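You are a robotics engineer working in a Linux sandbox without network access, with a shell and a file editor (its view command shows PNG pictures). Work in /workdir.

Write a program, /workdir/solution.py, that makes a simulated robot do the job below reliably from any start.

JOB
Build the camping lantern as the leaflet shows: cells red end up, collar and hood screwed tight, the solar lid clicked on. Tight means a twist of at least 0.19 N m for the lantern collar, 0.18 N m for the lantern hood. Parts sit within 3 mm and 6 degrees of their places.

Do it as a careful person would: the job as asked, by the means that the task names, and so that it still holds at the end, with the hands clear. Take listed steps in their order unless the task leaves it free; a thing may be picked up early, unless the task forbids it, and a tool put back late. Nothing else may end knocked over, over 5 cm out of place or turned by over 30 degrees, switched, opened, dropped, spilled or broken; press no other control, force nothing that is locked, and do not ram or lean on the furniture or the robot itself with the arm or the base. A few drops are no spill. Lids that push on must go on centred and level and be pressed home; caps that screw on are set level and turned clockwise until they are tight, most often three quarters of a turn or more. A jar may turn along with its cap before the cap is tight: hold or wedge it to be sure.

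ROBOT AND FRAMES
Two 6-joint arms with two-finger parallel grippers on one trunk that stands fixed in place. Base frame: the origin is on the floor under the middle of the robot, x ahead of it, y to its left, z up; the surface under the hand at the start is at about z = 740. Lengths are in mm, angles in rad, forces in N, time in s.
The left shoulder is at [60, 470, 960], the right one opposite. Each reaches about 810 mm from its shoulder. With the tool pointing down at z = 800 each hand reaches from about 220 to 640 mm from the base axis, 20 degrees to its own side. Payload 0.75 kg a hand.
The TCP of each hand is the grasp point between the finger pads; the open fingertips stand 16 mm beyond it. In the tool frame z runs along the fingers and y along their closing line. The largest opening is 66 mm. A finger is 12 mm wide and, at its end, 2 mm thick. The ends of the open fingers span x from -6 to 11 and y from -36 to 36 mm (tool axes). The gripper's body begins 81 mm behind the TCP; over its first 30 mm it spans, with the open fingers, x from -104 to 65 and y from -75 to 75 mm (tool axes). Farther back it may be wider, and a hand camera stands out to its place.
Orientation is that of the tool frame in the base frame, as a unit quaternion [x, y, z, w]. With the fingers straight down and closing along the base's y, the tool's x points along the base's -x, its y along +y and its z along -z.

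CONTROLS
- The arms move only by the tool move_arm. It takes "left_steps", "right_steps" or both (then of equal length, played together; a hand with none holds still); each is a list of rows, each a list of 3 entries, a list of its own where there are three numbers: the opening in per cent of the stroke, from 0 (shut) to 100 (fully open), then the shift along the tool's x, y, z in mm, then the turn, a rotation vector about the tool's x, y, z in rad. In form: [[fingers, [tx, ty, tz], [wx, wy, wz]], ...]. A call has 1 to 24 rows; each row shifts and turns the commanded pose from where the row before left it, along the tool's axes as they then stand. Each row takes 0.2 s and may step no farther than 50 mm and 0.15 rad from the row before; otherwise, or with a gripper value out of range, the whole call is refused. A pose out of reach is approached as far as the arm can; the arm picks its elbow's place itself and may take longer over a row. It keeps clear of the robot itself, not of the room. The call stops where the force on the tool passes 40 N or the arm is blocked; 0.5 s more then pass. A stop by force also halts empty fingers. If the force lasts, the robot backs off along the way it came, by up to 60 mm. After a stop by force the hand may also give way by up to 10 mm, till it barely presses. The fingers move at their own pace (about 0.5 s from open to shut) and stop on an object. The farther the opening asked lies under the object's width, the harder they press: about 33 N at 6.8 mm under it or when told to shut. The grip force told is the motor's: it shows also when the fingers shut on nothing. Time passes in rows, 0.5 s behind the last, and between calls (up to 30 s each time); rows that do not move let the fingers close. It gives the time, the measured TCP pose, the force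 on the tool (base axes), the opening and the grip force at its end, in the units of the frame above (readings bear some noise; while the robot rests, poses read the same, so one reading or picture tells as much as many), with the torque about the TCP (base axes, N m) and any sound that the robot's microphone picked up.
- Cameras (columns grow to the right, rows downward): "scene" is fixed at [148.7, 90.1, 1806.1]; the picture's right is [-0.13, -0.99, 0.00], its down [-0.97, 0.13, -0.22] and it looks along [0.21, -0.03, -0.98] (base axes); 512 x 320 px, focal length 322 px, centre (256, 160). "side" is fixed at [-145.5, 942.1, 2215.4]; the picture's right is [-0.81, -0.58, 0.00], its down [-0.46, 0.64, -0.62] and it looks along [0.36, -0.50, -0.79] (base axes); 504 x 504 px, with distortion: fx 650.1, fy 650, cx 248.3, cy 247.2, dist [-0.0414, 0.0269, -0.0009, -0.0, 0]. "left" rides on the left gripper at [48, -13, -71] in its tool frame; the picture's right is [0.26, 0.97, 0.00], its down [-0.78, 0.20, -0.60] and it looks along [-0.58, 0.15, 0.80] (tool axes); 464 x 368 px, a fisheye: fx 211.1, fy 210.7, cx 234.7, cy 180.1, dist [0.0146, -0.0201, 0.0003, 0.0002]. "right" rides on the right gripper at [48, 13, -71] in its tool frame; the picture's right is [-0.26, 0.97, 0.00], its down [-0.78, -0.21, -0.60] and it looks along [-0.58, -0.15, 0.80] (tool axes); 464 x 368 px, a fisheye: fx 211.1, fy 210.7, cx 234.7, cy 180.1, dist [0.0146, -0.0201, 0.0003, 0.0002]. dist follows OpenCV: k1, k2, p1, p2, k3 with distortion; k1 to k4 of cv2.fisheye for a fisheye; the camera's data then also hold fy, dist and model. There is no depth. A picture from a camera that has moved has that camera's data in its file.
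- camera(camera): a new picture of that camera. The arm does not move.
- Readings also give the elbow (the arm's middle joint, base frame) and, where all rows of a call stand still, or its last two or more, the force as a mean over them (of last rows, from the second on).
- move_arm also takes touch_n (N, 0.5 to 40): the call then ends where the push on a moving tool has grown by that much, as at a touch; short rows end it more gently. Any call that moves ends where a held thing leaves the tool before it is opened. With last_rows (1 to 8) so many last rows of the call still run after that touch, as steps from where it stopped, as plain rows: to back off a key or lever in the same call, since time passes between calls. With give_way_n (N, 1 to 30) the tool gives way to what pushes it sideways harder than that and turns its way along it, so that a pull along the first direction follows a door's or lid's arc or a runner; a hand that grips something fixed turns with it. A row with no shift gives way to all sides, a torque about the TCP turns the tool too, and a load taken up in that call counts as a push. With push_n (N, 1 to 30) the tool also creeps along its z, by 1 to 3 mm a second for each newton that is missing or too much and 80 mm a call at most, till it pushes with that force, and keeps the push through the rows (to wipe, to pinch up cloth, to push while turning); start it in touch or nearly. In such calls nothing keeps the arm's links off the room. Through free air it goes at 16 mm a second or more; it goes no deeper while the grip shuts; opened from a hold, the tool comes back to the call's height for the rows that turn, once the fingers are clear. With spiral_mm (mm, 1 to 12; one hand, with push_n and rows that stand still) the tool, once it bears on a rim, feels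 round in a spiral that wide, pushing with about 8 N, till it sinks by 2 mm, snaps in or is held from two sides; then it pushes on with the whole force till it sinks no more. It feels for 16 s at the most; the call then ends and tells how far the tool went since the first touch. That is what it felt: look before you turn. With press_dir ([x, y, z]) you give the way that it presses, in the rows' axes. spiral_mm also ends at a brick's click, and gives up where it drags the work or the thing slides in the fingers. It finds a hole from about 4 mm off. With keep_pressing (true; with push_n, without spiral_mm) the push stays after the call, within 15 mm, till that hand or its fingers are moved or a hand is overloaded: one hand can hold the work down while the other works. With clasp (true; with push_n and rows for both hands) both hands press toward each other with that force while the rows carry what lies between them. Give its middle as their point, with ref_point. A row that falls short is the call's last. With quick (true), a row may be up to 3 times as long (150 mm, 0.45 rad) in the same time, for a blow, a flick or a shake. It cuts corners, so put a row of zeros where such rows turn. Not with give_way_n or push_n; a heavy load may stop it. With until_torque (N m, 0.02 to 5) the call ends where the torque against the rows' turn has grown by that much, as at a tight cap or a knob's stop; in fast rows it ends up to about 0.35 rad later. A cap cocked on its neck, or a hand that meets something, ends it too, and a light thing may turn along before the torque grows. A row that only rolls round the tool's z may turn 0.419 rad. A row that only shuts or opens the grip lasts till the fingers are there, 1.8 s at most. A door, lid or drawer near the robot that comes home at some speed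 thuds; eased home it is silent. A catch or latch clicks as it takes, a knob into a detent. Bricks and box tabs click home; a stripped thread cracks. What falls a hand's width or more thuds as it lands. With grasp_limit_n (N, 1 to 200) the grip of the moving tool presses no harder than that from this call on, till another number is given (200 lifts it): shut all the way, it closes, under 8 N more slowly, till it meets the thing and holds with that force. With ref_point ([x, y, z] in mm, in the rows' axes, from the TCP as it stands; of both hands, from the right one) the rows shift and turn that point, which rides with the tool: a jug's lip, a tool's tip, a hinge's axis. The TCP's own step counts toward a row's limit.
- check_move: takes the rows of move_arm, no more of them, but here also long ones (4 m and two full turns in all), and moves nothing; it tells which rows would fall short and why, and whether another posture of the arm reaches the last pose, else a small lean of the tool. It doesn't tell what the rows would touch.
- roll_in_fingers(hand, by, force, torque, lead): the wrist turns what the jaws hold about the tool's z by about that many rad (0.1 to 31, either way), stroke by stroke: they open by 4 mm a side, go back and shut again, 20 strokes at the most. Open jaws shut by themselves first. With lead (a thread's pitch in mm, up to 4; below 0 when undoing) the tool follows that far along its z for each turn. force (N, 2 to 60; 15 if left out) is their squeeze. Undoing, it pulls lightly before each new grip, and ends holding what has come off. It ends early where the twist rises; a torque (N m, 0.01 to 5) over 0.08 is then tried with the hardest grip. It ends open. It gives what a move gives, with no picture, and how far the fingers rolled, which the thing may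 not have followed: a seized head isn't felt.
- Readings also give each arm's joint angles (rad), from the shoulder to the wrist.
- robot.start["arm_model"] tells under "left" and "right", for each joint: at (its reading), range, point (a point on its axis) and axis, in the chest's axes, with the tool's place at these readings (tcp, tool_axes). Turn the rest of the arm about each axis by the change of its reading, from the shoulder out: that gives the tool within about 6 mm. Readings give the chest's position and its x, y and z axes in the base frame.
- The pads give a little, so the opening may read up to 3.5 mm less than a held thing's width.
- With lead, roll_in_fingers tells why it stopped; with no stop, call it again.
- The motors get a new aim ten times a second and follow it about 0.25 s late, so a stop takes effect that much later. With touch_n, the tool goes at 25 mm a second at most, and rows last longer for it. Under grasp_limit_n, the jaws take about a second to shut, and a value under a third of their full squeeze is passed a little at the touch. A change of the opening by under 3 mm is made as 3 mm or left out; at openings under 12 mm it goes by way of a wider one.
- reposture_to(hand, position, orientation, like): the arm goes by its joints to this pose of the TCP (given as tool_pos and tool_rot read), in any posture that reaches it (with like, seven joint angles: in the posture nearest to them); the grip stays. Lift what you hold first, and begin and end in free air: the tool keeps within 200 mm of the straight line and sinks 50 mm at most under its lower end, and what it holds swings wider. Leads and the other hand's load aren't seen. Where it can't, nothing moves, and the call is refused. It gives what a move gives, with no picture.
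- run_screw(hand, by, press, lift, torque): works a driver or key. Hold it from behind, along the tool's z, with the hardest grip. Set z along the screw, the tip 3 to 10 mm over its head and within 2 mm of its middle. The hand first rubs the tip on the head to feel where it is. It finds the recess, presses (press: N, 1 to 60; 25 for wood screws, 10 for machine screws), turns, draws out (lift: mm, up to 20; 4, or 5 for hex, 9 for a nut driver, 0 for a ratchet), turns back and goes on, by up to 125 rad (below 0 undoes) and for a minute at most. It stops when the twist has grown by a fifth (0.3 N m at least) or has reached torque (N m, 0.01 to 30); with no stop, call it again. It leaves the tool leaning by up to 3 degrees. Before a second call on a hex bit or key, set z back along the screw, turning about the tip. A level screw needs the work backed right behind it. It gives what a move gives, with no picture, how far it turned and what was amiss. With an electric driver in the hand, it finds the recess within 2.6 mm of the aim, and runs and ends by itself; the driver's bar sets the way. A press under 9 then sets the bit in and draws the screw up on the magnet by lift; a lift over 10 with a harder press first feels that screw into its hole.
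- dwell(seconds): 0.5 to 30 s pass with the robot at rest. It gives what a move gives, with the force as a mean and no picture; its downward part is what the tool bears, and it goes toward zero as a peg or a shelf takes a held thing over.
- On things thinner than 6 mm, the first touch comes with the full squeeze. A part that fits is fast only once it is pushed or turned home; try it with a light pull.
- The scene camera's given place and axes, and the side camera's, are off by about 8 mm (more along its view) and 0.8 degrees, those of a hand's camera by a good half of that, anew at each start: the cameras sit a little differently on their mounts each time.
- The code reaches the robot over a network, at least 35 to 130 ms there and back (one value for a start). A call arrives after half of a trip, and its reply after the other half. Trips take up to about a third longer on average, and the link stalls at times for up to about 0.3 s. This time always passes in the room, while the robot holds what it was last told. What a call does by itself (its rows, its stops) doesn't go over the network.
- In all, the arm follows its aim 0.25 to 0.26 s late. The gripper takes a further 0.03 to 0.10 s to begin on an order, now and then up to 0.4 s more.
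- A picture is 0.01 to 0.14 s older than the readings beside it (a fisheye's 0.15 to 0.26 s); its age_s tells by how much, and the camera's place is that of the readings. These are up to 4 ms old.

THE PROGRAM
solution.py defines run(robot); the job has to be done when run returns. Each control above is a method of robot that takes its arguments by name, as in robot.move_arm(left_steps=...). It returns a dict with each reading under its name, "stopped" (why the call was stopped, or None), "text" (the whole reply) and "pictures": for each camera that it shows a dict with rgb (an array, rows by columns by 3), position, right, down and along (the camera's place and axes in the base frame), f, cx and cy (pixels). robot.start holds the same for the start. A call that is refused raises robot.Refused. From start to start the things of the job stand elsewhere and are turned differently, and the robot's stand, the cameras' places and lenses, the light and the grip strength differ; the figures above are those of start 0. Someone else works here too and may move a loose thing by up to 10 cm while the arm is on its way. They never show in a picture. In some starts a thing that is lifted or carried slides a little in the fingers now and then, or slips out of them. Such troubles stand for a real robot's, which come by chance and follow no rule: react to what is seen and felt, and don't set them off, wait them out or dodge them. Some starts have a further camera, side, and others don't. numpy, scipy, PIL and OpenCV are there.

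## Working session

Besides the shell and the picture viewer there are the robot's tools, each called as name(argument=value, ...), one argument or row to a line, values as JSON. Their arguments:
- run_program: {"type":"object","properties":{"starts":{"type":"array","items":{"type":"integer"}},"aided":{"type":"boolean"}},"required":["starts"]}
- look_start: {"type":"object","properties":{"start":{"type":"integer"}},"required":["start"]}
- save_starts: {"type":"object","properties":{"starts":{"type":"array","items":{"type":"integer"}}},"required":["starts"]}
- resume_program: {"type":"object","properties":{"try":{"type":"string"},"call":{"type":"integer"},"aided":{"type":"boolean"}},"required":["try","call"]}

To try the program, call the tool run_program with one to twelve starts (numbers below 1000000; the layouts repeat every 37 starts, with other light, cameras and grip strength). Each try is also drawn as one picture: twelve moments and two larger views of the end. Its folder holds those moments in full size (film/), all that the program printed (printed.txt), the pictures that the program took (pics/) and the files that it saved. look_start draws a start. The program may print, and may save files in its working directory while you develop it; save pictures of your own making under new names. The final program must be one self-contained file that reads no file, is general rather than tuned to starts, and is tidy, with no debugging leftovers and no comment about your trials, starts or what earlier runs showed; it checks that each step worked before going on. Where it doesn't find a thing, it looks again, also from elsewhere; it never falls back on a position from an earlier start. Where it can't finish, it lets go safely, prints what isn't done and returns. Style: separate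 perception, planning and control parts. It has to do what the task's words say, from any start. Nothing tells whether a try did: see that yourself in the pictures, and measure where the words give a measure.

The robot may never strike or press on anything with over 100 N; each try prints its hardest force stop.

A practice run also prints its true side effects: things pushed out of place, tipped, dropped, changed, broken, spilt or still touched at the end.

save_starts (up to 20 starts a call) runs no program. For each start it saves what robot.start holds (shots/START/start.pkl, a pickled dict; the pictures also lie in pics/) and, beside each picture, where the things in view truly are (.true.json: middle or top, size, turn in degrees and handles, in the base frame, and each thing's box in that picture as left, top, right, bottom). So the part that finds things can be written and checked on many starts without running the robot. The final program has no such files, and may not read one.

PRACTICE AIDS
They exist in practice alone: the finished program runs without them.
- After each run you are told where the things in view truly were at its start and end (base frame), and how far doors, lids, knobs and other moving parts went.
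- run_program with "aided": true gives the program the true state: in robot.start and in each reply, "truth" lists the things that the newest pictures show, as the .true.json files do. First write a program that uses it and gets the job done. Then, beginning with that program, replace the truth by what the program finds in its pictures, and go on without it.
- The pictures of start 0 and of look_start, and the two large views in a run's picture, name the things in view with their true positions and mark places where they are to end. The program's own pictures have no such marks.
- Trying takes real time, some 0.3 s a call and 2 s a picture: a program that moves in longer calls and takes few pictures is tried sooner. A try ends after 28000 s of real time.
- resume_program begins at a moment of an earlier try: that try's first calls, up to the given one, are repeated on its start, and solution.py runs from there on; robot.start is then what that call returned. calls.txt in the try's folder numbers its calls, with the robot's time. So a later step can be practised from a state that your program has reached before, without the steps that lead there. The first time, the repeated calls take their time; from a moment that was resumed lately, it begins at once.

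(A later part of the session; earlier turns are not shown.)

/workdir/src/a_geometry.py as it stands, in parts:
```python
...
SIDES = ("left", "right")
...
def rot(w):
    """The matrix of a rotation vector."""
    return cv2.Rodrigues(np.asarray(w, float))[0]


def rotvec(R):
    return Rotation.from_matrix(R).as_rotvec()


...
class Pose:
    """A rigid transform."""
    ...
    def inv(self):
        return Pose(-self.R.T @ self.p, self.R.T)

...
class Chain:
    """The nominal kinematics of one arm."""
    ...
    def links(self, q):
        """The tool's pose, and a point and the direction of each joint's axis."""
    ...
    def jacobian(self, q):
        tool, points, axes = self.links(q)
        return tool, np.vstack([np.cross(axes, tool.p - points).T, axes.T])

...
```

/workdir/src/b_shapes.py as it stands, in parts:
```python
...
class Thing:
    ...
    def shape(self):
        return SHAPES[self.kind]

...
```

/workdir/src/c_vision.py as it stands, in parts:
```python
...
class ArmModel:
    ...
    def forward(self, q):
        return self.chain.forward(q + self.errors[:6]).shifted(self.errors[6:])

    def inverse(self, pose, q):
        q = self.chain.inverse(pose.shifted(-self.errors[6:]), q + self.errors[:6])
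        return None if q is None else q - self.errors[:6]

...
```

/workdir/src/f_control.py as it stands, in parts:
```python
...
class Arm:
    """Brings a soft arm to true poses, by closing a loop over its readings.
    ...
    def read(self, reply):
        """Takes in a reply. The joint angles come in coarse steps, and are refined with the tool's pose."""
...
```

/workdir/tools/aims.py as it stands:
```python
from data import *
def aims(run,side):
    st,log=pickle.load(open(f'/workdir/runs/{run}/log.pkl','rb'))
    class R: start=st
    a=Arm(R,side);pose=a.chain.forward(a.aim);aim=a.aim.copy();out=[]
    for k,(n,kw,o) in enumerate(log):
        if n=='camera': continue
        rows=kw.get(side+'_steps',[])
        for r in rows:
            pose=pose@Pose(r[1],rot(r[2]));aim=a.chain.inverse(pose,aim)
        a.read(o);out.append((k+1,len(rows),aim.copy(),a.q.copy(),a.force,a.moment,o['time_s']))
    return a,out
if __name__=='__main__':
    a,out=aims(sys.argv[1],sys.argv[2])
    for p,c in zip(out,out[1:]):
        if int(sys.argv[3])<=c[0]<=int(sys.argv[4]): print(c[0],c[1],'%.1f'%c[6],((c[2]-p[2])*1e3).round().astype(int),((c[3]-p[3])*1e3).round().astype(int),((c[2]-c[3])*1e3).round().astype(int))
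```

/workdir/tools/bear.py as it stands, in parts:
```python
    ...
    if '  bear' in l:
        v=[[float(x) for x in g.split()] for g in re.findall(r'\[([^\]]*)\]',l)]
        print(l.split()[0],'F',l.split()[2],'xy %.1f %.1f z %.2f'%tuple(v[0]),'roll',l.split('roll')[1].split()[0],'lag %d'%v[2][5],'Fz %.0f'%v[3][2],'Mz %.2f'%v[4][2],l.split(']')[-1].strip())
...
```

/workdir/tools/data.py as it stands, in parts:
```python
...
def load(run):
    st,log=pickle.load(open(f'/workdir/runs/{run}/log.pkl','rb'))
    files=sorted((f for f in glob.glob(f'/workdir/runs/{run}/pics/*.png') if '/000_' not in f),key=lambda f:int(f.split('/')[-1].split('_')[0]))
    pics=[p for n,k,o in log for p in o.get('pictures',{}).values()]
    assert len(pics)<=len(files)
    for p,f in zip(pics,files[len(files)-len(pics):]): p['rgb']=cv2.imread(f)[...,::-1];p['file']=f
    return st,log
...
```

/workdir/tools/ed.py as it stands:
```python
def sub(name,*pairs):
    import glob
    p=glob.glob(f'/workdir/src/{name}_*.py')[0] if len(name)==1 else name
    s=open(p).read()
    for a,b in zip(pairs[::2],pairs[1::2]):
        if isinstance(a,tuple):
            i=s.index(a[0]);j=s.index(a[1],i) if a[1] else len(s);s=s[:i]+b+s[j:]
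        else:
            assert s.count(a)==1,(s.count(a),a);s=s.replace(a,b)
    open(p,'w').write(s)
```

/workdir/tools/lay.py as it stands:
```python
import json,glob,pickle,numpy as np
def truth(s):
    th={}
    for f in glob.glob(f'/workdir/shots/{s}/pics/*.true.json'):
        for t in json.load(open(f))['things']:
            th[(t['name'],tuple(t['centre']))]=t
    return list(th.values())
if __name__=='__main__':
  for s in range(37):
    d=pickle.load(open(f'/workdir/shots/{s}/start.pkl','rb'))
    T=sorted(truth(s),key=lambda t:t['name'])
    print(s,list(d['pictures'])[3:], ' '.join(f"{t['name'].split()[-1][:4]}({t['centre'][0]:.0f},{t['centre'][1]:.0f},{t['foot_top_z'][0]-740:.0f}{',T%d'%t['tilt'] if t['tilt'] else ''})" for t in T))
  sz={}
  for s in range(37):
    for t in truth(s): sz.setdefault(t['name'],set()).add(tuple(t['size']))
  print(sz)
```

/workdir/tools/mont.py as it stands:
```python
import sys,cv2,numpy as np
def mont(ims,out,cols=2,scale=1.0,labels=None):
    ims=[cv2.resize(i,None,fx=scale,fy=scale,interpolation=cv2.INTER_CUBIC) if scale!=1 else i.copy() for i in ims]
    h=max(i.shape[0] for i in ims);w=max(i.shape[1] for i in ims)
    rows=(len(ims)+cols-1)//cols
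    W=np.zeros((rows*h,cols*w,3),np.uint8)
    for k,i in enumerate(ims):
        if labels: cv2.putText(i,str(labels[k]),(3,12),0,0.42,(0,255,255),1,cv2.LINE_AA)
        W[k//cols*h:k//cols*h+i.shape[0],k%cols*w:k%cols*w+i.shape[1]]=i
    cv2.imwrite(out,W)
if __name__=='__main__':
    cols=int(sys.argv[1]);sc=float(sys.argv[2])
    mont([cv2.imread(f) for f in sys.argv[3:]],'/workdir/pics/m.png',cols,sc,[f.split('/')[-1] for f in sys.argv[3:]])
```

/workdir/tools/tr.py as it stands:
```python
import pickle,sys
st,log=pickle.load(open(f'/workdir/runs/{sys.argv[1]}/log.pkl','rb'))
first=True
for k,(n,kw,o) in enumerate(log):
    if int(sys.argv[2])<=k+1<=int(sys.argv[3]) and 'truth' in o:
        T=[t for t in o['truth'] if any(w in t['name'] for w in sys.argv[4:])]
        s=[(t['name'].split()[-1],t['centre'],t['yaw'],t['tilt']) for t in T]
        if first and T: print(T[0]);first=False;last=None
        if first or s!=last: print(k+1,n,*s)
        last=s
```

run_program(
  starts=[7,13,35],
  aided=true,
)

```text
start 7: the program ran to its end; ended at 827 s after 672 calls; force stops 0; side effects: none; picture: runs/010_start7/film.png
truly, at the start (base frame, mm): lantern foot middle [377.0, 99.0, 760.0], turned 145.0 degrees; lantern cell middle [307.0, 411.0, 765.0], turned -78.0 degrees; lantern cell middle [383.0, 325.0, 769.0], turned -90.0 degrees; lantern cell middle [456.0, 226.0, 765.0], turned 169.0 degrees; lamp tower middle [569.0, 255.0, 760.0], turned 173.0 degrees; lantern globe middle [364.0, -147.0, 770.0], turned 58.0 degrees; mirror cone middle [431.0, -46.0, 749.0], turned 42.0 degrees; lantern collar middle [465.0, 368.0, 793.0], turned -76.0 degrees; lantern hood middle [503.0, 167.0, 749.0], turned 98.0 degrees; solar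 lid middle [526.0, 47.0, 745.0], turned -127.0 degrees; lantern leaflet middle [740.0, 194.0, 873.0], turned -89.0 degrees; orange plug middle [501.0, 646.0, 746.0], turned -90.0 degrees
truly, at the end (base frame, mm): lantern foot middle [338.0, 14.0, 760.0], turned 35.0 degrees; lantern cell middle [329.0, 26.0, 769.0], turned 61.0 degrees; lantern cell middle [351.0, 16.0, 769.0], turned 117.0 degrees; lantern cell middle [332.0, 1.0, 769.0], turned 87.0 degrees; lamp tower middle [338.0, 14.0, 827.0], turned -157.0 degrees; lantern globe middle [338.0, 14.0, 831.0], turned -66.0 degrees; mirror cone middle [337.0, 14.0, 858.0], turned -41.0 degrees; lantern collar middle [338.0, 14.0, 823.0], turned -78.0 degrees; lantern hood middle [338.0, 14.0, 876.0], turned 152.0 degrees; solar lid middle [526.0, 47.0, 745.0], turned -127.0 degrees; green solar torch middle [340.0, -515.0, 764.0], turned -90.0 degrees; torch box lid flap middle [353.0, -637.0, 741.0], turned to -0.0 degrees (shut 90.0, open 0.0); torch box left lid wing middle [227.0, -740.0, 741.0], turned to 0.0 degrees (shut 90.0, open 0.0); torch box lid middle [353.0, -744.0, 741.0], turned to 0.0 degrees (shut 90.0, open 0.0); lantern leaflet middle [740.0, 194.0, 873.0], turned -89.0 degrees
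truly, parts that move: torch box lid flap turns from 90 (shut) to 0 (open) degrees: -0 at the start, -0 to -0 on the way, -0 at the end; torch box lid turns from 90 (shut) to 0 (open) degrees: 0 at the start, 0 to 0 on the way, 0 at the end; torch box left lid wing turns from 90 (shut) to 0 (open) degrees: 0 at the start, 0 to 0 on the way, 0 at the end; torch box right lid wing turns from 90 (shut) to 0 (open) degrees: 0 at the start, 0 to 0 on the way, 0 at the end
cene.lantern.things[-1]) if self.scene.lantern and self.scene.lantern.things[0].overlaps(thing) else 0, TABLE + 170 if thing.pose.p[2] > TABLE + 50 else 0)), arm.pose.R), stride=8)
    ~~~~~~~~^^^^^^^^^^^^^^^^^^^^^^^^^^^^^^^^^^^^^^^^^^^^^^^^^^^^^^^^^^^^^^^^^^^^^^^^^^^^^^^^^^^^^^^^^^^^^^^^^^^^^^^^^^^^^^^^^^^^^^^^^^^^^^^^^^^^^^^^^^^^^^^^^^^^^^^^^^^^^^^^^^^^^^^^^^^^^^^^^^^^^^^^^^^^^^^^^^^^^^^^^^^^^^^^^^^^^^^^^^^^^^^^^^^^^^^^^^^^^^^^^^^^^^^^
  File "solution.py", line 1191, in move
    path += self.line(path[-1], pose, stride)
            ~~~~~~~~~^^^^^^^^^^^^^^^^^^^^^^^^
  File "solution.py", line 1177, in line
    last, start = self.posture(pose), self.model.forward(first).p
                  ~~~~~~~~~~~~^^^^^^
  File "solution.py", line 1172, in posture
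    raise Setback(f"the {self.side} arm doesn't reach {pose.p.round()}")
<run_path>.Setback: the left arm doesn't reach [346.  14. 910.]

start 13: the program ran to its end; ended at 706 s after 585 calls; force stops 0; side effects: ln hood is still touched; picture: runs/010_start13/film.png
truly, at the start (base frame, mm): lantern foot middle [474.0, 86.0, 760.0], turned -138.0 degrees; lantern cell middle [296.0, 70.0, 765.0], turned -129.0 degrees; lantern cell middle [355.0, -26.0, 765.0], turned -132.0 degrees; lantern cell middle [422.0, -135.0, 765.0], turned -51.0 degrees; lamp tower middle [505.0, -15.0, 760.0], turned 42.0 degrees; lantern globe middle [496.0, -145.0, 770.0], turned 64.0 degrees; mirror cone middle [481.0, -414.0, 749.0], turned 43.0 degrees; lantern collar middle [535.0, -253.0, 793.0], turned -134.0 degrees; lantern hood middle [297.0, -332.0, 749.0], turned 125.0 degrees; solar lid middle [325.0, -516.0, 745.0], turned 30.0 degrees; orange plug middle [501.0, 296.0, 746.0], turned -90.0 degrees; lantern leaflet middle [728.0, -276.0, 873.0], turned -88.0 degrees
truly, at the end (base frame, mm): lantern foot middle [302.0, 3.0, 760.0], turned 139.0 degrees; lantern cell middle [316.0, 0.0, 769.0], turned 99.0 degrees; lantern cell middle [292.0, -7.0, 769.0], turned -73.0 degrees; lantern cell middle [297.0, 16.0, 769.0], turned -153.0 degrees; lamp tower middle [302.0, 3.0, 827.0], turned -127.0 degrees; lantern globe middle [302.0, 3.0, 831.0], turned -10.0 degrees; mirror cone middle [302.0, 4.0, 873.0], turned -2.0 degrees; lantern collar middle [302.0, 3.0, 823.0], turned -22.0 degrees; lantern hood middle [271.0, -27.0, 895.0], turned -33.0 degrees; solar lid middle [325.0, -516.0, 745.0], turned 30.0 degrees; orange plug middle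 [501.0, 296.0, 746.0], turned -90.0 degrees
Traceback (most recent call last):
  File "solution.py", line 1561, in run
    _run(r)
    ~~~~^^^
  File "solution.py", line 1539, in run
    builder.screw_on("hood")
    ~~~~~~~~~~~~~~~~^^^^^^^^
  File "solution.py", line 1487, in screw_on
    pose = self.offer(arm, at, facing)
  File "solution.py", line 1430, in offer
    raise Setback("the lantern isn't where it was")
<run_path>.Setback: the lantern isn't where it was

start 35: the program ran to its end; ended at 908 s after 744 calls; force stops 0; side effects: none; picture: runs/010_start35/film.png
truly, at the start (base frame, mm): lantern foot middle [499.0, 167.0, 760.0], turned -27.0 degrees; lantern cell middle [664.0, 411.0, 765.0], turned -69.0 degrees; lantern cell middle [312.0, 238.0, 765.0], turned -170.0 degrees; lantern cell middle [473.0, 80.0, 765.0], turned -140.0 degrees; lamp tower middle [426.0, 100.0, 760.0], turned 117.0 degrees; lantern globe middle [544.0, 22.0, 770.0], turned 67.0 degrees; mirror cone middle [466.0, -73.0, 749.0], turned 83.0 degrees; lantern collar middle [335.0, 127.0, 793.0], turned -147.0 degrees; lantern hood middle [376.0, 22.0, 749.0], turned 171.0 degrees; solar lid middle [378.0, -79.0, 745.0], turned 37.0 degrees; orange plug middle [501.0, 646.0, 746.0], turned -90.0 degrees; lantern leaflet middle [713.0, 81.0, 873.0], turned -89.0 degrees
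truly, at the end (base frame, mm): lantern foot middle [295.0, 45.0, 769.0], turned -180.0 degrees; lantern cell middle [290.0, 55.0, 755.0], turned 0.0 degrees; lantern cell middle [309.0, 57.0, 770.0], turned 0.0 degrees; lantern cell middle [286.0, 57.0, 779.0], turned 0.0 degrees; lamp tower middle [295.0, 114.0, 768.0], turned 0.0 degrees; lantern globe middle [294.0, 116.0, 768.0], turned 0.0 degrees; mirror cone middle [294.0, 143.0, 768.0], turned -180.0 degrees; lantern collar middle [295.0, 108.0, 769.0], turned -180.0 degrees; lantern hood middle [294.0, 162.0, 769.0], turned 0.0 degrees; solar lid middle [378.0, -79.0, 745.0], turned 37.0 degrees; green solar torch middle [340.0, -515.0, 764.0], turned -90.0 degrees; torch box lid flap middle [353.0, -637.0, 741.0], turned to -0.0 degrees (shut 90.0, open 0.0); lantern leaflet middle [713.0, 81.0, 873.0], turned -89.0 degrees; torch box left lid wing middle [227.0, -740.0, 741.0], turned to 0.0 degrees (shut 90.0, open 0.0); torch box lid middle [353.0, -744.0, 741.0], turned to 0.0 degrees (shut 90.0, open 0.0)
truly, parts that move: torch box lid flap turns from 90 (shut) to 0 (open) degrees: -0 at the start, -0 to -0 on the way, -0 at the end; torch box left lid wing turns from 90 (shut) to 0 (open) degrees: 0 at the start, 0 to 0 on the way, 0 at the end; torch box lid turns from 90 (shut) to 0 (open) degrees: 0 at the start, 0 to 0 on the way, 0 at the end; torch box right lid wing turns from 90 (shut) to 0 (open) degrees: 0 at the start, 0 to 0 on the way, 0 at the end
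Traceback (most recent call last):
  File "solution.py", line 1561, in run
    _run(r)
    ~~~~^^^
  File "solution.py", line 1539, in run
    builder.screw_on("hood")
    ~~~~~~~~~~~~~~~~^^^^^^^^
  File "solution.py", line 1512, in screw_on
    arm.bear([here.turned(-UP * turned, centre)], force)
    ~~~~~~~~^^^^^^^^^^^^^^^^^^^^^^^^^^^^^^^^^^^^^^^^^^^^
  File "solution.py", line 1217, in bear
    self.send(aims)
    ~~~~~~~~~^^^^^^
  File "solution.py", line 1154, in send
    raise Setback(f"the {self.side} arm was stopped ({reply['stopped'] or 'out of reach'})")
<run_path>.Setback: the left arm was stopped (out of reach)
```

```bash
cd /workdir && cat > tools/show.py <<'E'
"""show.py run from to [names...]: notes with the truth of the named things; 'go' adds the free moves"""
import sys,re,pickle
run,a,b,*names=sys.argv[1:]
st,log=pickle.load(open(f'/workdir/runs/{run}/log.pkl','rb'))
for l in open(f'/workdir/runs/{run}/notes.txt'):
    k=int(l.split()[0])
    if not int(a)<=k<=int(b): continue
    T=' | '.join('%s %d %d %d y%d t%d'%(t['name'].split()[-1][:4],*t['centre'],t['yaw'],t['tilt']) for t in log[k-1][2].get('truth',[]) if t['name'].split()[-1] in names and 'torch' not in t['name'])
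    v=[[float(x) for x in g.split()] for g in re.findall(r'\[([^\]]*)\]',l)] if '  bear' in l or '  go' in l else 0
    if '  bear' in l: print(k,'F',l.split()[2],'%.1f %.1f %.1f'%tuple(v[0]),'r',l.split('roll')[1].split()[0],'Fz %.0f'%v[3][2],'Mz %.2f'%v[4][2],l.split(']')[-1].strip(),'|',T)
    elif '  go' in l:
        if 'go' in names: print(k,'go',l.split()[3],'%.1f %.1f %.1f'%tuple(v[0]),'err %.1f %.1f %.1f'%tuple(v[1]),'Fz %.0f'%v[3][2],'|',T)
    else: print(re.sub(' +',' ',l.strip()))
E
grep -h "TAKE\|PECK\|LEFT" runs/010_start35/notes.txt | tail -12; python3 tools/show.py 010_start35 660 750 foot hood
```

```text
431 PECK tower [0. 0.] [ 0.28  0.05 -4.11]
451 LEFT tower 0.56 [ 0.01  0.26 66.43]
451 TAKE globe left [541.77  21.53 740.13] -42.96 28.0 2.93
486 TAKE globe left [441.81  95.44 740.  ] -44.46 0.0 0.0
528 PECK globe [0. 0.] [ 0.6  -0.53 -4.88]
535 LEFT globe 1.0 [-0.03 -0.06 60.44]
536 TAKE cone right [464.18 -73.44 739.9 ] 44.45 0.0 0.27
564 PECK cone [0. 0.] [-0.27 -0.52 -4.71]
575 LEFT cone 0.93 [ -0.     0.37 107.85]
576 TAKE hood left [374.11  21.34 739.91] 229.99 36.0 4.28
606 TAKE hood left [415.82  75.18 740.  ] 267.02 0.0 0.19
637 PECK hood [0. 0.] [-0.24  0.83 -5.25]
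660 F 5 313.5 -7.4 886.7 r 1.63 Fz 7 Mz 0.08 55.5 | foot 315 -7 760 y-113 t0 | hood 315 -7 878 y44 t0
661 F 5 313.4 -7.2 886.8 r 1.11 Fz 7 Mz 0.09 55.5 | foot 315 -7 760 y-113 t0 | hood 315 -6 878 y15 t0
662 F 5 313.4 -7.2 886.8 r 0.59 Fz 5 Mz 0.08 55.4 | foot 315 -7 760 y-114 t0 | hood 315 -6 878 y-15 t1
663 F 5 313.3 -6.9 886.7 r 0.07 Fz 5 Mz 0.05 55.4 | foot 314 -6 760 y-116 t1 | hood 315 -5 878 y-45 t1
664 F 5 313.4 -6.9 886.7 r -0.45 Fz 6 Mz 0.06 55.4 | foot 314 -6 760 y-117 t1 | hood 315 -5 878 y-75 t1
665 F 5 313.0 -7.0 886.6 r -0.96 Fz 6 Mz 0.07 55.4 | foot 314 -6 760 y-118 t1 | hood 315 -5 878 y-104 t1
666 F 5 312.5 -7.8 886.5 r -1.49 Fz 9 Mz 0.05 55.4 | foot 314 -6 760 y-118 t1 | hood 315 -6 878 y-135 t1
667 F 5 312.3 -7.6 886.5 r -2.01 Fz 11 Mz 0.11 55.4 | foot 314 -6 760 y-118 t1 | hood 315 -6 878 y-164 t1
668 F 5 312.4 -7.7 886.4 r -2.52 Fz 8 Mz 0.06 55.4 | foot 314 -6 760 y-118 t1 | hood 315 -6 878 y166 t1
669 F 0 311.6 -6.5 886.9 r -2.53 Fz -3 Mz -0.03 55.4 | foot 313 -4 761 y-118 t1 | hood 315 -5 878 y166 t1
681 regrip [311.84 -6.5 868.3 ] [ 0.18 0. 18.7 ]
684 F 5 310.0 -6.6 886.2 r 2.15 Fz 7 Mz 0.05 55.4 | foot 312 -5 760 y-122 t0 | hood 312 -5 878 y137 t0
685 F 5 309.7 -6.7 885.9 r 1.63 Fz 11 Mz 0.03 55.4 | foot 312 -5 760 y-123 t0 | hood 312 -5 878 y107 t0
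686 F 5 309.4 -6.3 885.8 r 1.11 Fz 7 Mz 0.04 55.4 | foot 312 -5 760 y-123 t0 | hood 312 -5 878 y77 t0
687 F 5 309.9 -6.0 885.9 r 0.59 Fz 8 Mz 0.09 55.4 | foot 312 -5 760 y-123 t0 | hood 312 -4 878 y47 t0
688 F 5 310.2 -5.9 885.9 r 0.07 Fz 10 Mz 0.09 55.4 | foot 312 -5 760 y-123 t0 | hood 312 -4 878 y17 t0
689 F 5 310.6 -5.9 886.0 r -0.45 Fz 7 Mz 0.07 55.4 | foot 312 -5 760 y-123 t0 | hood 313 -4 878 y-12 t0
690 F 5 310.2 -6.0 885.7 r -0.97 Fz 12 Mz 0.08 55.4 | foot 312 -5 760 y-124 t0 | hood 312 -5 877 y-42 t0
691 F 5 310.2 -5.9 885.5 r -1.49 Fz 10 Mz 0.07 55.4 | foot 312 -5 760 y-124 t0 | hood 312 -5 877 y-72 t0
692 F 5 309.8 -5.9 885.5 r -2.00 Fz 10 Mz 0.09 55.4 | foot 312 -5 760 y-124 t0 | hood 312 -4 877 y-102 t0
693 F 5 310.0 -5.6 885.5 r -2.52 Fz 9 Mz 0.04 55.4 | foot 312 -5 760 y-124 t0 | hood 312 -4 877 y-132 t0
694 F 0 309.9 -5.5 885.8 r -2.53 Fz -2 Mz 0.02 55.3 | foot 312 -5 760 y-124 t0 | hood 312 -4 877 y-132 t0
700 regrip [310.08 -5.45 867.08] [-0.71 0. 22.38]
703 F 5 306.1 -5.8 889.4 r 2.15 Fz 11 Mz 0.10 55.3 | foot 309 6 761 y-119 t2 | hood 312 3 878 y-149 t2
704 F 5 304.7 -4.4 889.4 r 1.63 Fz 10 Mz 0.06 55.3 | foot 313 7 761 y-128 t2 | hood 314 2 878 y-179 t2
705 F 5 310.8 -1.9 889.3 r 1.11 Fz 7 Mz 0.12 55.3 | foot 323 4 761 y-150 t2 | hood 321 0 878 y152 t2
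706 F 5 313.6 -1.9 889.2 r 0.59 Fz 7 Mz 0.07 55.3 | foot 327 -4 761 y-167 t2 | hood 323 -4 878 y122 t2
707 F 5 314.2 -1.2 889.2 r 0.07 Fz 7 Mz 0.05 55.3 | foot 325 -9 761 y180 t2 | hood 321 -7 878 y92 t2
708 F 5 313.5 -2.2 889.1 r -0.45 Fz 9 Mz 0.04 55.3 | foot 319 -14 761 y163 t2 | hood 316 -9 878 y63 t2
709 F 5 313.5 -2.8 889.2 r -0.97 Fz 5 Mz 0.03 55.3 | foot 312 -15 761 y149 t3 | hood 312 -9 878 y32 t3
710 F 5 310.3 -3.8 889.0 r -1.49 Fz 6 Mz 0.02 55.3 | foot 303 -12 761 y130 t3 | hood 306 -7 878 y2 t3
711 F 5 308.8 -5.8 889.3 r -2.00 Fz 4 Mz 0.05 55.3 | foot 299 -9 761 y119 t3 | hood 303 -5 878 y-27 t3
712 F 5 306.8 -7.7 889.0 r -2.53 Fz 6 Mz 0.08 55.3 | foot 297 -5 761 y109 t2 | hood 301 -3 878 y-58 t3
713 F 0 306.3 -7.3 889.1 r -2.53 Fz -1 Mz 0.02 55.3 | foot 297 -5 761 y109 t2 | hood 301 -2 878 y-58 t2
720 regrip [305.56 -7.04 866.75] [-0.27 -0. 21.83]
723 F 5 301.6 -4.8 881.0 r 2.16 Fz 1 Mz 0.05 0.0 | foot 287 -11 767 y128 t16 | hood 290 -43 879 y-25 t16
724 F 5 300.4 -3.8 870.0 r 1.63 Fz 0 Mz 0.01 0.0 | foot 284 -9 766 y126 t13 | hood 270 -31 880 y-27 t13
725 F 5 301.0 -4.4 861.8 r 1.11 Fz 1 Mz 0.04 0.0 | foot 283 -7 766 y124 t13 | hood 259 -17 880 y-29 t13
726 F 5 301.5 -3.8 853.5 r 0.60 Fz 2 Mz 0.07 0.0 | foot 282 -5 766 y122 t14 | hood 254 1 880 y-30 t14
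727 F 5 301.9 -4.2 843.5 r 0.07 Fz 1 Mz 0.05 0.0 | foot 281 -1 768 y122 t19 | hood 249 22 879 y-29 t19
728 F 5 303.5 -4.0 835.6 r -0.44 Fz 1 Mz 0.03 0.0 | foot 283 3 769 y125 t22 | hood 257 38 878 y-26 t22
729 F 5 302.9 -1.9 825.9 r -0.96 Fz 0 Mz 0.04 0.0 | foot 285 3 769 y127 t21 | hood 265 40 878 y-24 t21
730 F 5 305.1 -4.7 821.1 r -1.47 Fz 2 Mz 0.05 0.0 | foot 285 3 769 y128 t20 | hood 268 40 878 y-24 t20
731 F 5 306.2 -5.5 818.9 r -1.99 Fz 10 Mz 0.11 0.0 | foot 285 6 770 y123 t25 | hood 282 55 876 y-29 t25
732 F 5 304.5 -2.6 811.7 r -2.52 Fz 1 Mz 0.02 0.0 | foot 281 44 769 y-180 t90 | hood 280 161 769 y0 t90
733 F 10 302.1 -0.1 799.8 r -2.52 Fz 2 Mz -0.04 0.0 | foot 282 44 769 y-180 t90 | hood 282 161 769 y0 t90
734 F 10 301.1 0.3 798.2 r -2.59 Fz 1 Mz 0.05 0.0 | foot 282 44 769 y-180 t90 | hood 282 161 769 y0 t90
735 F 10 301.2 1.0 796.8 r -2.67 Fz 2 Mz 0.02 0.0 | foot 282 44 769 y-180 t90 | hood 282 161 769 y0 t90
736 F 15 298.8 3.7 778.0 r -2.67 Fz 1 Mz 0.04 0.0 | foot 282 44 769 y-180 t90 | hood 282 161 769 y0 t90
737 F 15 298.2 3.6 776.5 r -2.75 Fz 2 Mz 0.03 0.0 | foot 282 44 769 y-180 t90 | hood 282 161 769 y0 t90
738 F 15 297.6 3.9 775.0 r -2.84 Fz 1 Mz 0.04 0.0 | foot 282 44 769 y-180 t90 | hood 282 161 769 y0 t90
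739 F 20 304.4 -0.1 765.8 r -2.84 Fz 15 Mz -0.07 0.0 | foot 286 44 769 y-180 t90 | hood 286 161 769 y0 t90
740 F 20 306.1 -0.4 764.0 r -2.91 Fz 12 Mz -0.10 0.0 | foot 288 44 769 y-180 t90 | hood 288 161 769 y0 t90
741 F 20 306.3 0.2 762.4 r -3.00 Fz 11 Mz -0.08 0.0 | foot 290 44 769 y-180 t90 | hood 289 161 769 y0 t90
742 F 25 313.6 -0.7 757.0 r -3.00 Fz 19 Mz -0.16 0.0 | foot 294 44 769 y-180 t90 | hood 293 161 769 y0 t90
743 F 25 314.2 -0.5 756.3 r -3.05 Fz 19 Mz 0.16 0.0 | foot 295 45 769 y-180 t90 | hood 294 162 769 y0 t90
```

```bash
cd /workdir && python3 tools/show.py 010_start35 694 702 foot hood go; python3 tools/tr.py 010_start35 694 702 foot hood | tail -n +2;  python3 tools/show.py 010_start35 713 722 foot hood go; python3 tools/tr.py 010_start35 713 722 foot hood | tail -n +2; python3 tools/show.py 010_start35 637 659 foot hood | awk 'NR<4 || NR%3==0'; echo; python3 tools/show.py 010_start7 645 672 foot hood
```

```text
694 F 0 309.9 -5.5 885.8 r -2.53 Fz -2 Mz 0.02 55.3 | foot 312 -5 760 y-124 t0 | hood 312 -4 877 y-132 t0
698 go 52 310.1 -4.2 881.9 err -0.8 0.6 -3.9 Fz -0 | foot 310 3 760 y-113 t0 | hood 310 3 877 y-120 t0
699 go 1 310.2 -5.1 886.7 err -0.0 0.2 0.9 Fz -1 | foot 310 3 760 y-113 t0 | hood 310 3 877 y-120 t0
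700 regrip [310.08 -5.45 867.08] [-0.71 0. 22.38]
694 move_arm ('foot', [312.0, -5.0, 760.0], -124.0, 0) ('hood', [312.0, -4.0, 877.0], -132.0, 0)
695 move_arm ('foot', [314.0, 1.0, 760.0], -124.0, 0) ('hood', [314.0, 1.0, 877.0], -132.0, 0)
696 move_arm ('foot', [313.0, 2.0, 760.0], -120.0, 0) ('hood', [313.0, 2.0, 877.0], -127.0, 0)
697 move_arm ('foot', [310.0, 3.0, 760.0], -113.0, 0) ('hood', [310.0, 3.0, 877.0], -120.0, 0)
700 move_arm ('foot', [310.0, 4.0, 761.0], -113.0, 1) ('hood', [313.0, 4.0, 878.0], -119.0, 1)
713 F 0 306.3 -7.3 889.1 r -2.53 Fz -1 Mz 0.02 55.3 | foot 297 -5 761 y109 t2 | hood 301 -2 878 y-58 t2
717 go 53 307.6 -6.9 895.2 err 0.3 2.3 6.1 Fz 1 | foot 288 -10 767 y128 t15 | hood 294 -40 880 y-26 t15
718 go 1 306.2 -7.8 890.4 err 0.4 0.6 1.2 Fz 1 | foot 288 -10 767 y129 t15 | hood 295 -39 880 y-25 t15
719 go 1 305.4 -7.3 888.9 err -0.3 0.1 -0.2 Fz 0 | foot 287 -10 766 y130 t14 | hood 295 -37 880 y-24 t14
720 regrip [305.56 -7.04 866.75] [-0.27 -0. 21.83]
713 move_arm ('foot', [297.0, -5.0, 761.0], 109.0, 2) ('hood', [301.0, -2.0, 878.0], -58.0, 2)
714 move_arm ('foot', [295.0, -4.0, 760.0], 109.0, 0) ('hood', [295.0, -4.0, 877.0], -58.0, 0)
715 move_arm ('foot', [291.0, -11.0, 767.0], 123.0, 16) ('hood', [296.0, -43.0, 879.0], -32.0, 16)
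716 move_arm ('foot', [287.0, -7.0, 764.0], 125.0, 9) ('hood', [286.0, -25.0, 880.0], -29.0, 9)
717 move_arm ('foot', [288.0, -10.0, 767.0], 128.0, 15) ('hood', [294.0, -40.0, 880.0], -26.0, 15)
718 move_arm ('foot', [288.0, -10.0, 767.0], 129.0, 15) ('hood', [295.0, -39.0, 880.0], -25.0, 15)
719 move_arm ('foot', [287.0, -10.0, 766.0], 130.0, 14) ('hood', [295.0, -37.0, 880.0], -24.0, 14)
720 move_arm ('foot', [290.0, -12.0, 768.0], 129.0, 19) ('hood', [308.0, -46.0, 879.0], -22.0, 19)
721 dwell ('foot', [290.0, -12.0, 768.0], 128.0, 19) ('hood', [307.0, -46.0, 879.0], -23.0, 19)
637 PECK hood [0. 0.] [-0.24 0.83 -5.25]
638 short 5.27
639 F 5 314.2 -8.0 887.2 r 2.15 Fz 10 Mz 0.06 55.8 | foot 316 -7 760 y-109 t0 | hood 316 -7 879 y11 t0
642 F 5 313.7 -7.7 887.2 r 0.58 Fz 7 Mz 0.04 55.8 | foot 315 -7 760 y-110 t0 | hood 315 -6 879 y-78 t0
645 F 5 313.2 -8.6 886.9 r -0.96 Fz 8 Mz 0.08 55.8 | foot 315 -6 760 y-112 t0 | hood 316 -6 879 y-167 t0
648 F 5 312.7 -7.7 886.4 r -2.52 Fz 10 Mz 0.06 55.7 | foot 315 -7 760 y-113 t0 | hood 315 -7 878 y104 t0
659 F 5 313.3 -7.6 886.8 r 2.15 Fz 6 Mz 0.06 55.5 | foot 315 -7 760 y-113 t0 | hood 315 -7 878 y74 t0

645 regrip [344.18 11.38 866.39] [-0.82 0. 23.04]
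648 F 5 343.9 10.5 889.1 r 2.25 Fz 12 Mz 0.07 56.6 | foot 338 11 760 y54 t0 | hood 339 10 876 y91 t0
649 F 5 343.5 10.7 889.2 r 1.74 Fz 12 Mz 0.05 56.6 | foot 338 11 760 y54 t0 | hood 339 10 876 y61 t0
650 F 5 343.0 11.7 889.0 r 1.22 Fz 13 Mz 0.08 56.6 | foot 338 10 760 y54 t0 | hood 339 10 876 y31 t0
651 F 5 342.8 12.2 888.9 r 0.69 Fz 11 Mz 0.05 56.6 | foot 338 10 760 y54 t0 | hood 339 10 876 y1 t0
652 F 5 343.9 12.5 889.0 r 0.16 Fz 13 Mz 0.06 56.6 | foot 339 10 760 y54 t0 | hood 339 10 876 y-29 t0
653 F 5 343.8 13.1 888.9 r -0.36 Fz 10 Mz 0.06 56.6 | foot 339 10 760 y54 t0 | hood 338 10 876 y-59 t0
654 F 5 344.4 13.7 888.8 r -0.89 Fz 9 Mz 0.08 56.6 | foot 338 10 760 y53 t0 | hood 338 10 876 y-88 t0
655 F 5 345.2 12.9 888.9 r -1.42 Fz 7 Mz 0.13 56.6 | foot 338 10 760 y53 t0 | hood 338 10 876 y-118 t0
656 F 5 345.4 12.4 888.9 r -1.93 Fz 9 Mz 0.19 56.6 | foot 338 10 760 y52 t0 | hood 338 11 876 y-148 t0
657 F 5 344.9 14.4 888.8 r -2.45 Fz 10 Mz 0.17 56.6 | foot 337 14 760 y40 t0 | hood 337 13 876 y-177 t0
658 F 10 345.2 14.2 888.6 r -2.45 Fz 16 Mz 0.01 56.6 | foot 337 14 760 y40 t0 | hood 338 13 876 y-178 t0
659 F 10 345.3 14.4 888.7 r -2.52 Fz 15 Mz 0.25 56.6 | foot 337 14 760 y39 t0 | hood 338 13 876 y178 t0
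660 F 10 345.5 14.4 888.3 r -2.60 Fz 14 Mz 0.30 56.6 | foot 338 14 760 y38 t0 | hood 338 14 876 y174 t0
661 F 15 345.8 14.1 888.4 r -2.61 Fz 20 Mz 0.16 56.6 | foot 338 14 760 y37 t0 | hood 338 13 876 y173 t0
662 F 15 345.7 14.1 888.3 r -2.68 Fz 20 Mz 0.28 56.6 | foot 338 14 760 y37 t0 | hood 338 13 876 y169 t0
663 F 15 345.9 14.1 888.2 r -2.76 Fz 20 Mz 0.34 56.6 | foot 338 14 760 y36 t0 | hood 338 14 876 y164 t0
664 F 20 346.2 14.0 887.6 r -2.77 Fz 22 Mz 0.10 56.6 | foot 338 14 760 y36 t0 | hood 338 13 876 y164 t0
665 F 20 345.9 13.9 885.5 r -2.84 Fz 22 Mz 0.31 56.6 | foot 338 14 760 y36 t0 | hood 338 14 876 y161 t0
666 F 20 346.0 13.7 885.4 r -2.91 Fz 22 Mz 0.32 56.6 | foot 338 14 760 y35 t0 | hood 338 14 876 y157 t0
667 F 25 346.3 13.2 881.2 r -2.92 Fz 22 Mz 0.16 57.0 | foot 338 14 760 y35 t0 | hood 338 14 876 y157 t0
668 F 25 346.4 12.8 880.7 r -2.99 Fz 26 Mz 0.34 56.3 | foot 338 14 760 y34 t0 | hood 338 14 876 y153 t0
669 F 25 345.9 12.8 880.5 r -3.02 Fz 24 Mz 0.39 56.3 | foot 338 14 760 y34 t0 | hood 338 14 876 y151 t0
670 F 0 345.7 12.8 880.6 r -3.01 Fz 3 Mz -0.18 56.3 | foot 338 14 760 y34 t0 | hood 338 14 876 y151 t0
671 F 0 345.3 12.8 880.7 r -2.99 Fz 0 Mz -0.03 56.3 | foot 338 14 760 y35 t0 | hood 337 14 876 y152 t0
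```

```bash
cd /workdir && grep -n "TAKE cone" runs/010_start13/notes.txt; python3 tools/show.py 010_start13 545 585 cone go | grep -v "^5[7-9].* go" | tail -28
```

```text
426:524 TAKE cone right [ 480.54 -415.79  739.89] 7.35 0.0 0.0
546 go 1 308.1 0.4 905.6 err 1.0 -2.9 -0.8 Fz 0 | cone 305 3 889 y-3 t0
547 go 1 306.6 0.7 905.4 err 0.6 -1.4 -1.0 Fz -0 | cone 303 3 889 y-2 t0
548 go 1 306.1 0.2 906.4 err -0.1 -1.2 0.0 Fz 0 | cone 303 2 890 y-2 t0
549 go 1 304.9 -0.1 905.3 err -0.9 -0.3 -1.0 Fz -0 | cone 301 2 889 y-2 t1
550 go 1 305.6 1.1 905.1 err 0.4 -0.3 -1.2 Fz -1 | cone 302 3 889 y-2 t0
551 go 1 305.5 0.7 906.2 err 0.1 -0.5 1.5 Fz 1 | cone 302 3 890 y-2 t0
552 go 1 304.8 1.1 903.4 err 0.2 0.3 -0.3 Fz 0 | cone 301 3 887 y-2 t0
553 go 1 304.4 0.2 899.9 err -0.8 0.3 -1.3 Fz -0 | cone 301 2 884 y-2 t1
554 go 1 305.5 0.6 898.8 err 0.0 -0.5 -0.1 Fz -0 | cone 302 3 882 y-2 t0
555 go 1 305.7 1.6 898.2 err 1.0 -0.2 1.5 Fz 1 | cone 302 4 882 y-2 t0
555 PECK cone [0. 0.] [ 0.73 0.9 -3.46]
556 go 1 305.7 1.7 894.5 err 0.1 0.1 1.2 Fz 2 | cone 302 4 878 y-2 t0
557 go 1 305.3 1.9 889.4 err 0.0 0.5 1.1 Fz 4 | cone 302 4 873 y-2 t0
558 go 1 306.2 2.9 889.8 err 1.4 0.2 6.4 Fz 13 | cone 302 5 874 y-2 t0
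558 short 18.13
559 F 0 305.6 1.8 889.6 r 1.78 Fz -0 Mz -0.03 51.0 | cone 302 4 874 y-2 t0
561 go 4 305.5 1.9 914.5 err -0.2 0.1 -2.5 Fz -3 | cone 302 4 873 y-2 t1
564 lantern 0.46 175 [ 0.01 0.19 -0.33 -0. -0. -0.07] [303.66 1.88 740.01]
564 LEFT cone 0.63 [ -0.26 0.89 124.79]
564 TAKE hood right [ 297.59 -333.07 740.07] 374.96 0.0 0.02
565 go 19 293.4 -329.4 794.3 err -1.7 5.3 2.1 Fz 1 | cone 302 4 873 y-2 t1
567 locate hood 0.92241377 0.92 [-0.12 0.05 -0.26]
568 go 1 294.1 -332.5 780.0 err -2.7 2.2 0.3 Fz 1 | cone 302 4 873 y-2 t1
569 go 1 295.7 -332.7 779.5 err -1.4 1.2 -0.2 Fz 1 | cone 302 4 873 y-2 t1
578 gap hood 56.4
580 held 0.96 97 [-0.28 -0.14 19.32] [ 1.4 -0.03 19.99] [ 0. -0. -1.]
585 inhand 0.83 96 [-0.12 0.08 -0.05 -0.1 -0.27 -0.02] [0.11 0.09 0.17 0.01 0. 0.05]
585 lantern 0.21 67 [ 2.02 1.17 0.01 0. 0. -0. ] [305.67 3.06 740.02]
```

```bash
cd /workdir/tools && cat > sag.py <<'E'
from aims import *
import re
def feats(a,q):
    tool,P,A=a.chain.links(q)
    lev=lambda p:np.cross(A,p-P)[:,2]/1000
    mom=lambda v:np.cross(A,v)[:,2]
    return np.c_[lev(P[2])*(np.arange(6)<2),lev(P[4])*(np.arange(6)<3),mom(tool.R[:,2]),mom(tool.R[:,0]),mom(tool.R[:,1])]
if __name__=='__main__':
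  D=[]
  for run in sorted(os.listdir('/workdir/runs')):
    if run[:3] not in('007','009','010'): continue
    free=None
    if run[:3]!='007': free={int(l.split()[0]) for l in open(f'/workdir/runs/{run}/notes.txt') if '  go' in l}
    st,log=pickle.load(open(f'/workdir/runs/{run}/log.pkl','rb'))
    for side in SIDES:
        a,out=aims(run,side)
        for p,c in zip(out,out[1:]):
            if c[1]>=2 and (free is None or c[0] in free):
                r=log[c[0]-1][1][side+'_steps'][-1]
                prev=a.chain.inverse(a.chain.forward(c[2])@Pose(r[1],rot(r[2])).inv(),c[2])
                D.append((run,side,c[2]-c[3],c[2]-prev,feats(a,c[3]),c[3]))
  pickle.dump(D,open('sag.pkl','wb'))
E
python3 sag.py; cat > t.py <<'E'
from data import *
D=pickle.load(open('sag.pkl','rb'));print(len(D))
def fit(D,j,show):
    d=[x for x in D if abs(x[3][j])>4e-3 and abs(x[2][j])<0.08]
    y=np.array([x[2][j] for x in d])*1e3;X=np.array([[1,np.sign(x[3][j]),*x[4][j]] for x in d])
    w=np.linalg.lstsq(X.T@X+1e-3*np.eye(7),X.T@y,rcond=None)[0]
    print(show,j,len(d),w.round(1),'sd %.1f -> %.1f'%((y-X[:,:2]@np.linalg.lstsq(X[:,:2],y,rcond=None)[0]).std(),(y-X@w).std()))
for j in range(6):
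    for side in SIDES: fit([x for x in D if x[1]==side],j,side)
E
python3 t.py
```

```text
Traceback (most recent call last):
  File "/workdir/tools/sag.py", line 16, in <module>
    a,out=aims(run,side)
          ~~~~^^^^^^^^^^
  File "/workdir/tools/aims.py", line 11, in aims
    a.read(o);out.append((k+1,len(rows),aim.copy(),a.q.copy(),a.force,a.moment,o['time_s']))
                                                                               ~^^^^^^^^^^
KeyError: 'time_s'
Traceback (most recent call last):
  File "/workdir/tools/t.py", line 2, in <module>
    D=pickle.load(open('sag.pkl','rb'));print(len(D))
                  ~~~~^^^^^^^^^^^^^^^^
FileNotFoundError: [Errno 2] No such file or directory: 'sag.pkl'
```

```bash
cd /workdir/tools && sed -i "s/o\['time_s'\]/o.get('time_s',0)/" aims.py && python3 sag.py && python3 t.py
```

```text
Traceback (most recent call last):
  File "/workdir/tools/sag.py", line 16, in <module>
    a,out=aims(run,side)
          ~~~~^^^^^^^^^^
  File "/workdir/tools/aims.py", line 11, in aims
    a.read(o);out.append((k+1,len(rows),aim.copy(),a.q.copy(),a.force,a.moment,o.get('time_s',0)))
    ~~~~~~^^^
  File "/workdir/src/f_control.py", line 34, in read
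    q = np.array(reading["joint angles"])[JOINTS]
                 ~~~~~~~^^^^^^^^^^^^^^^^
KeyError: 'joint angles'
```

```bash
cd /workdir/tools && python3 - <<'E'
from ed import sub
sub('/workdir/tools/aims.py',"        a.read(o);out","        if side+'_tool_pos' not in o: continue\n        a.read(o);out")
E
python3 sag.py && python3 t.py
```

```text
444
left 0 119 [-0.2  3.6  0.   0.   0.   0.   0. ] sd 6.0 -> 6.0
right 0 114 [1.2 2.7 0.  0.  0.  0.  0. ] sd 4.2 -> 4.2
left 1 233 [13.6 13.8 72.6 20.5 10.   0.8 -0.3] sd 11.4 -> 6.5
right 1 173 [ -4.8  13.9 112.3 -33.2   8.1   1.3   0.3] sd 10.7 -> 7.2
left 2 195 [ 1.1  6.9  0.  -6.4 -5.9 -0.5 -1.6] sd 9.4 -> 9.3
right 2 149 [ -9.7   6.7   0.  -50.6  -3.1  -3.2  -1.2] sd 11.1 -> 10.8
left 3 98 [ 5.9 -2.3  0.  -0.   9.9 10.   5.4] sd 13.3 -> 12.3
right 3 95 [-3.9 -0.5 -0.   0.   3.  10.5 -4.2] sd 11.0 -> 9.4
left 4 238 [-3.8  2.   0.   0.  10.1  0.6 -0.1] sd 6.5 -> 6.4
right 4 176 [-3.4  1.7 -0.  -0.  10.8  1.4  0.6] sd 6.9 -> 6.7
left 5 152 [-2.2  3.8 -0.  -0.   1.4 58.9  2.3] sd 9.4 -> 9.1
right 5 133 [ 0.8  5.3 -0.   0.   0.3  0.   0.5] sd 8.1 -> 8.1
```

```bash
cd /workdir/tools && python3 - <<'E'
from ed import sub
sub('/workdir/tools/sag.py',"if c[1]>=2 and (free is None or c[0] in free):","if c[1]==1 and p[1]<=1 and free and c[0] in free and c[4][2]<3:","c[2]-prev,","c[3]-p[3],")
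E
python3 sag.py; cat > t.py <<'E'
from data import *
D=pickle.load(open('sag.pkl','rb'));print(len(D))
cols={0:[],1:[0,1,2],2:[1,2],3:[2,3,4],4:[2,3,4],5:[3]}
def fit(D,j,show):
    d=[x for x in D if abs(x[2][j])<0.08]
    if len(d)<30: return
    y=np.array([x[2][j] for x in d])*1e3;X=np.array([[1,np.clip(x[3][j]/1e-3,-1,1),*x[4][j][cols[j]]] for x in d])
    w=np.linalg.lstsq(X.T@X+1e-3*np.eye(X.shape[1]),X.T@y,rcond=None)[0]
    print(show,j,len(d),w.round(1),'sd %.1f -> %.1f'%((y-X[:,:2]@np.linalg.lstsq(X[:,:2],y,rcond=None)[0]).std(),(y-X@w).std()))
for j in range(6):
    for side in SIDES: fit([x for x in D if x[1]==side],j,side)
for s in (7,13,35):
  for side in SIDES:
    fit([x for x in D if x[1]==side and x[0].endswith('t%d'%s)],3,f'{s} {side}')
E
python3 t.py
```

```text
1312
left 0 850 [-0.3  4.6] sd 4.0 -> 4.0
right 0 462 [0.5 4. ] sd 4.3 -> 4.3
left 1 850 [  26.9   13.9 -206.8  180.5   16.7] sd 10.0 -> 8.5
right 1 462 [  -7.5   11.9 -131.3   74.5   65.5] sd 11.3 -> 10.1
left 2 850 [-12.5   5.7 -78.3 -13.3] sd 8.3 -> 7.7
right 2 462 [ -6.6   3.9 -69.7 -62.5] sd 11.7 -> 10.4
left 3 850 [13.3  1.3 -3.7 -0.1  5.3] sd 7.9 -> 7.2
right 3 462 [ 5.5  1.4 21.4 -0.4 -7.1] sd 7.3 -> 6.3
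left 4 850 [-6.1  0.  19.3  0.4 -1.4] sd 6.2 -> 5.9
right 4 462 [-8.1 -0.6 45.5  0.7 -0.3] sd 6.9 -> 6.0
left 5 850 [-3.6  3.4  0.6] sd 5.8 -> 5.8
right 5 462 [ -1.9   3.8 -27.4] sd 6.1 -> 6.0
7 left 3 364 [  11.7    1.5 -371.4   -1.3    3.5] sd 7.5 -> 6.3
7 right 3 89 [  4.   -0.2 -44.   -3.   -8.5] sd 3.9 -> 2.9
13 left 3 78 [  48.9    1.2 -183.6   10.1   50.7] sd 4.7 -> 2.0
13 right 3 353 [ 6.6  1.8 27.   1.2 -7.4] sd 7.6 -> 6.3
35 left 3 408 [13.6  1.7  8.5  0.5  4.4] sd 7.3 -> 6.7
```

```bash
cd /workdir/tools && cat > t.py <<'E'
from data import *
D=pickle.load(open('sag.pkl','rb'))
keys=sorted({x[:2] for x in D});K=Arm.STIFFNESS
X=[];Y=[];JJ=[];R0={}
for key in keys:
    st,log=pickle.load(open(f'/workdir/runs/{key[0]}/log.pkl','rb'));ch=Chain(st,key[1])
    R0[key]=rotvec(np.diag([-1.,1,-1])@ch.tool.R.T)*1e3,ch.tool.p
    for x in D:
        if x[:2]!=key or abs(x[2]).max()>0.08: continue
        tool,J=ch.jacobian(x[5]);A=np.eye(6);A[:3,3:]=np.cross(np.eye(3),tool.p-ch.tool.p).T;A[:,3:]*=1e-3
        row=np.zeros((6,6*len(keys)+6+11));i=keys.index(key)
        row[:,6*i:6*i+6]=-np.linalg.solve(J,A)*1e3
        row[:,-17:-11]=np.diag(np.clip(x[3]/1e-3,-1,1))
        F=x[4];row[1,-11:-8]=F[1,:3];row[2,-8:-6]=F[2,1:3];row[3,-6:-3]=F[3,2:];row[4,-3:]=F[4,2:]
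        row[3:5,[-4,-1]]*=1 if key[1]=='left' else -1
        X.append(row);Y.append(x[2]*1e3)
X=np.concatenate(X);Y=np.concatenate(Y)
w=np.linalg.lstsq(X.T@X+1e-3*np.eye(X.shape[1]),X.T@Y,rcond=None)[0]
print('res',(Y-X@w).reshape(-1,6).std(0),'play',w[-17:-11],'grav',w[-11:])
for i,k in enumerate(keys): print(k,w[6*i:6*i+6].round(1),R0[k][0].round(1),(R0[k][1]+w[6*i:6*i+3]).round(1))
E
python3 t.py
```

```text
res [3.42 8.15 7.57 3.04 4.95 5.16] play [ 4.34 12.52  4.92  0.64 -0.43  3.36] grav [-42.55  61.84  12.87  34.53   1.93   9.28  -0.2    0.12   5.44   0.08  -0.58]
('009_start13', 'left') [  0.7  -2.5  12.1 -19.5 -14.3  -0.1] [-21.1 -14.9   6. ] [351.6  26.3 969.6]
('009_start13', 'right') [  1.7   0.3   7.5  14.4 -17.4  -4.5] [ 11.7 -15.   -4.2] [ 353.5 -225.  1047. ]
('009_start35', 'left') [  1.2  -1.3   6.8  -7.3 -20.6  -1.3] [ -6.9 -18.7  -0.8] [ 409.7  327.6 1053.1]
('009_start7', 'left') [  2.1  -0.6   8.8  -6.9 -23.3  -0.1] [ -7.1 -21.9   1.2] [ 458.9  375.  1013.5]
('009_start7', 'right') [  1.2   3.3  13.2  25.2 -16.4   2.2] [ 20.1 -15.   -7.6] [347.3 -55.1 971.3]
('010_start13', 'left') [  0.4  -1.8  12.6 -20.4 -14.3  -0.4] [-21.1 -14.9   6. ] [351.3  27.  970.1]
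('010_start13', 'right') [  1.6   2.5   6.1  11.7 -16.5   0.7] [ 11.7 -15.   -4.2] [ 353.4 -222.8 1045.6]
('010_start35', 'left') [  0.7  -1.5   7.9  -6.9 -20.2  -0.7] [ -6.9 -18.7  -0.8] [ 409.2  327.4 1054.2]
('010_start35', 'right') [ -0.7  -0.5  11.2  25.  -14.5   1.4] [ 19.2 -10.4  -6. ] [ 282.6  -51.4 1058.7]
('010_start7', 'left') [  1.2  -1.8   7.6  -5.  -22.5  -1.1] [ -7.1 -21.9   1.2] [ 458.   373.8 1012.3]
('010_start7', 'right') [  1.3   0.5  11.8  19.7 -16.    1.1] [ 20.1 -15.   -7.6] [347.4 -57.9 969.9]
```

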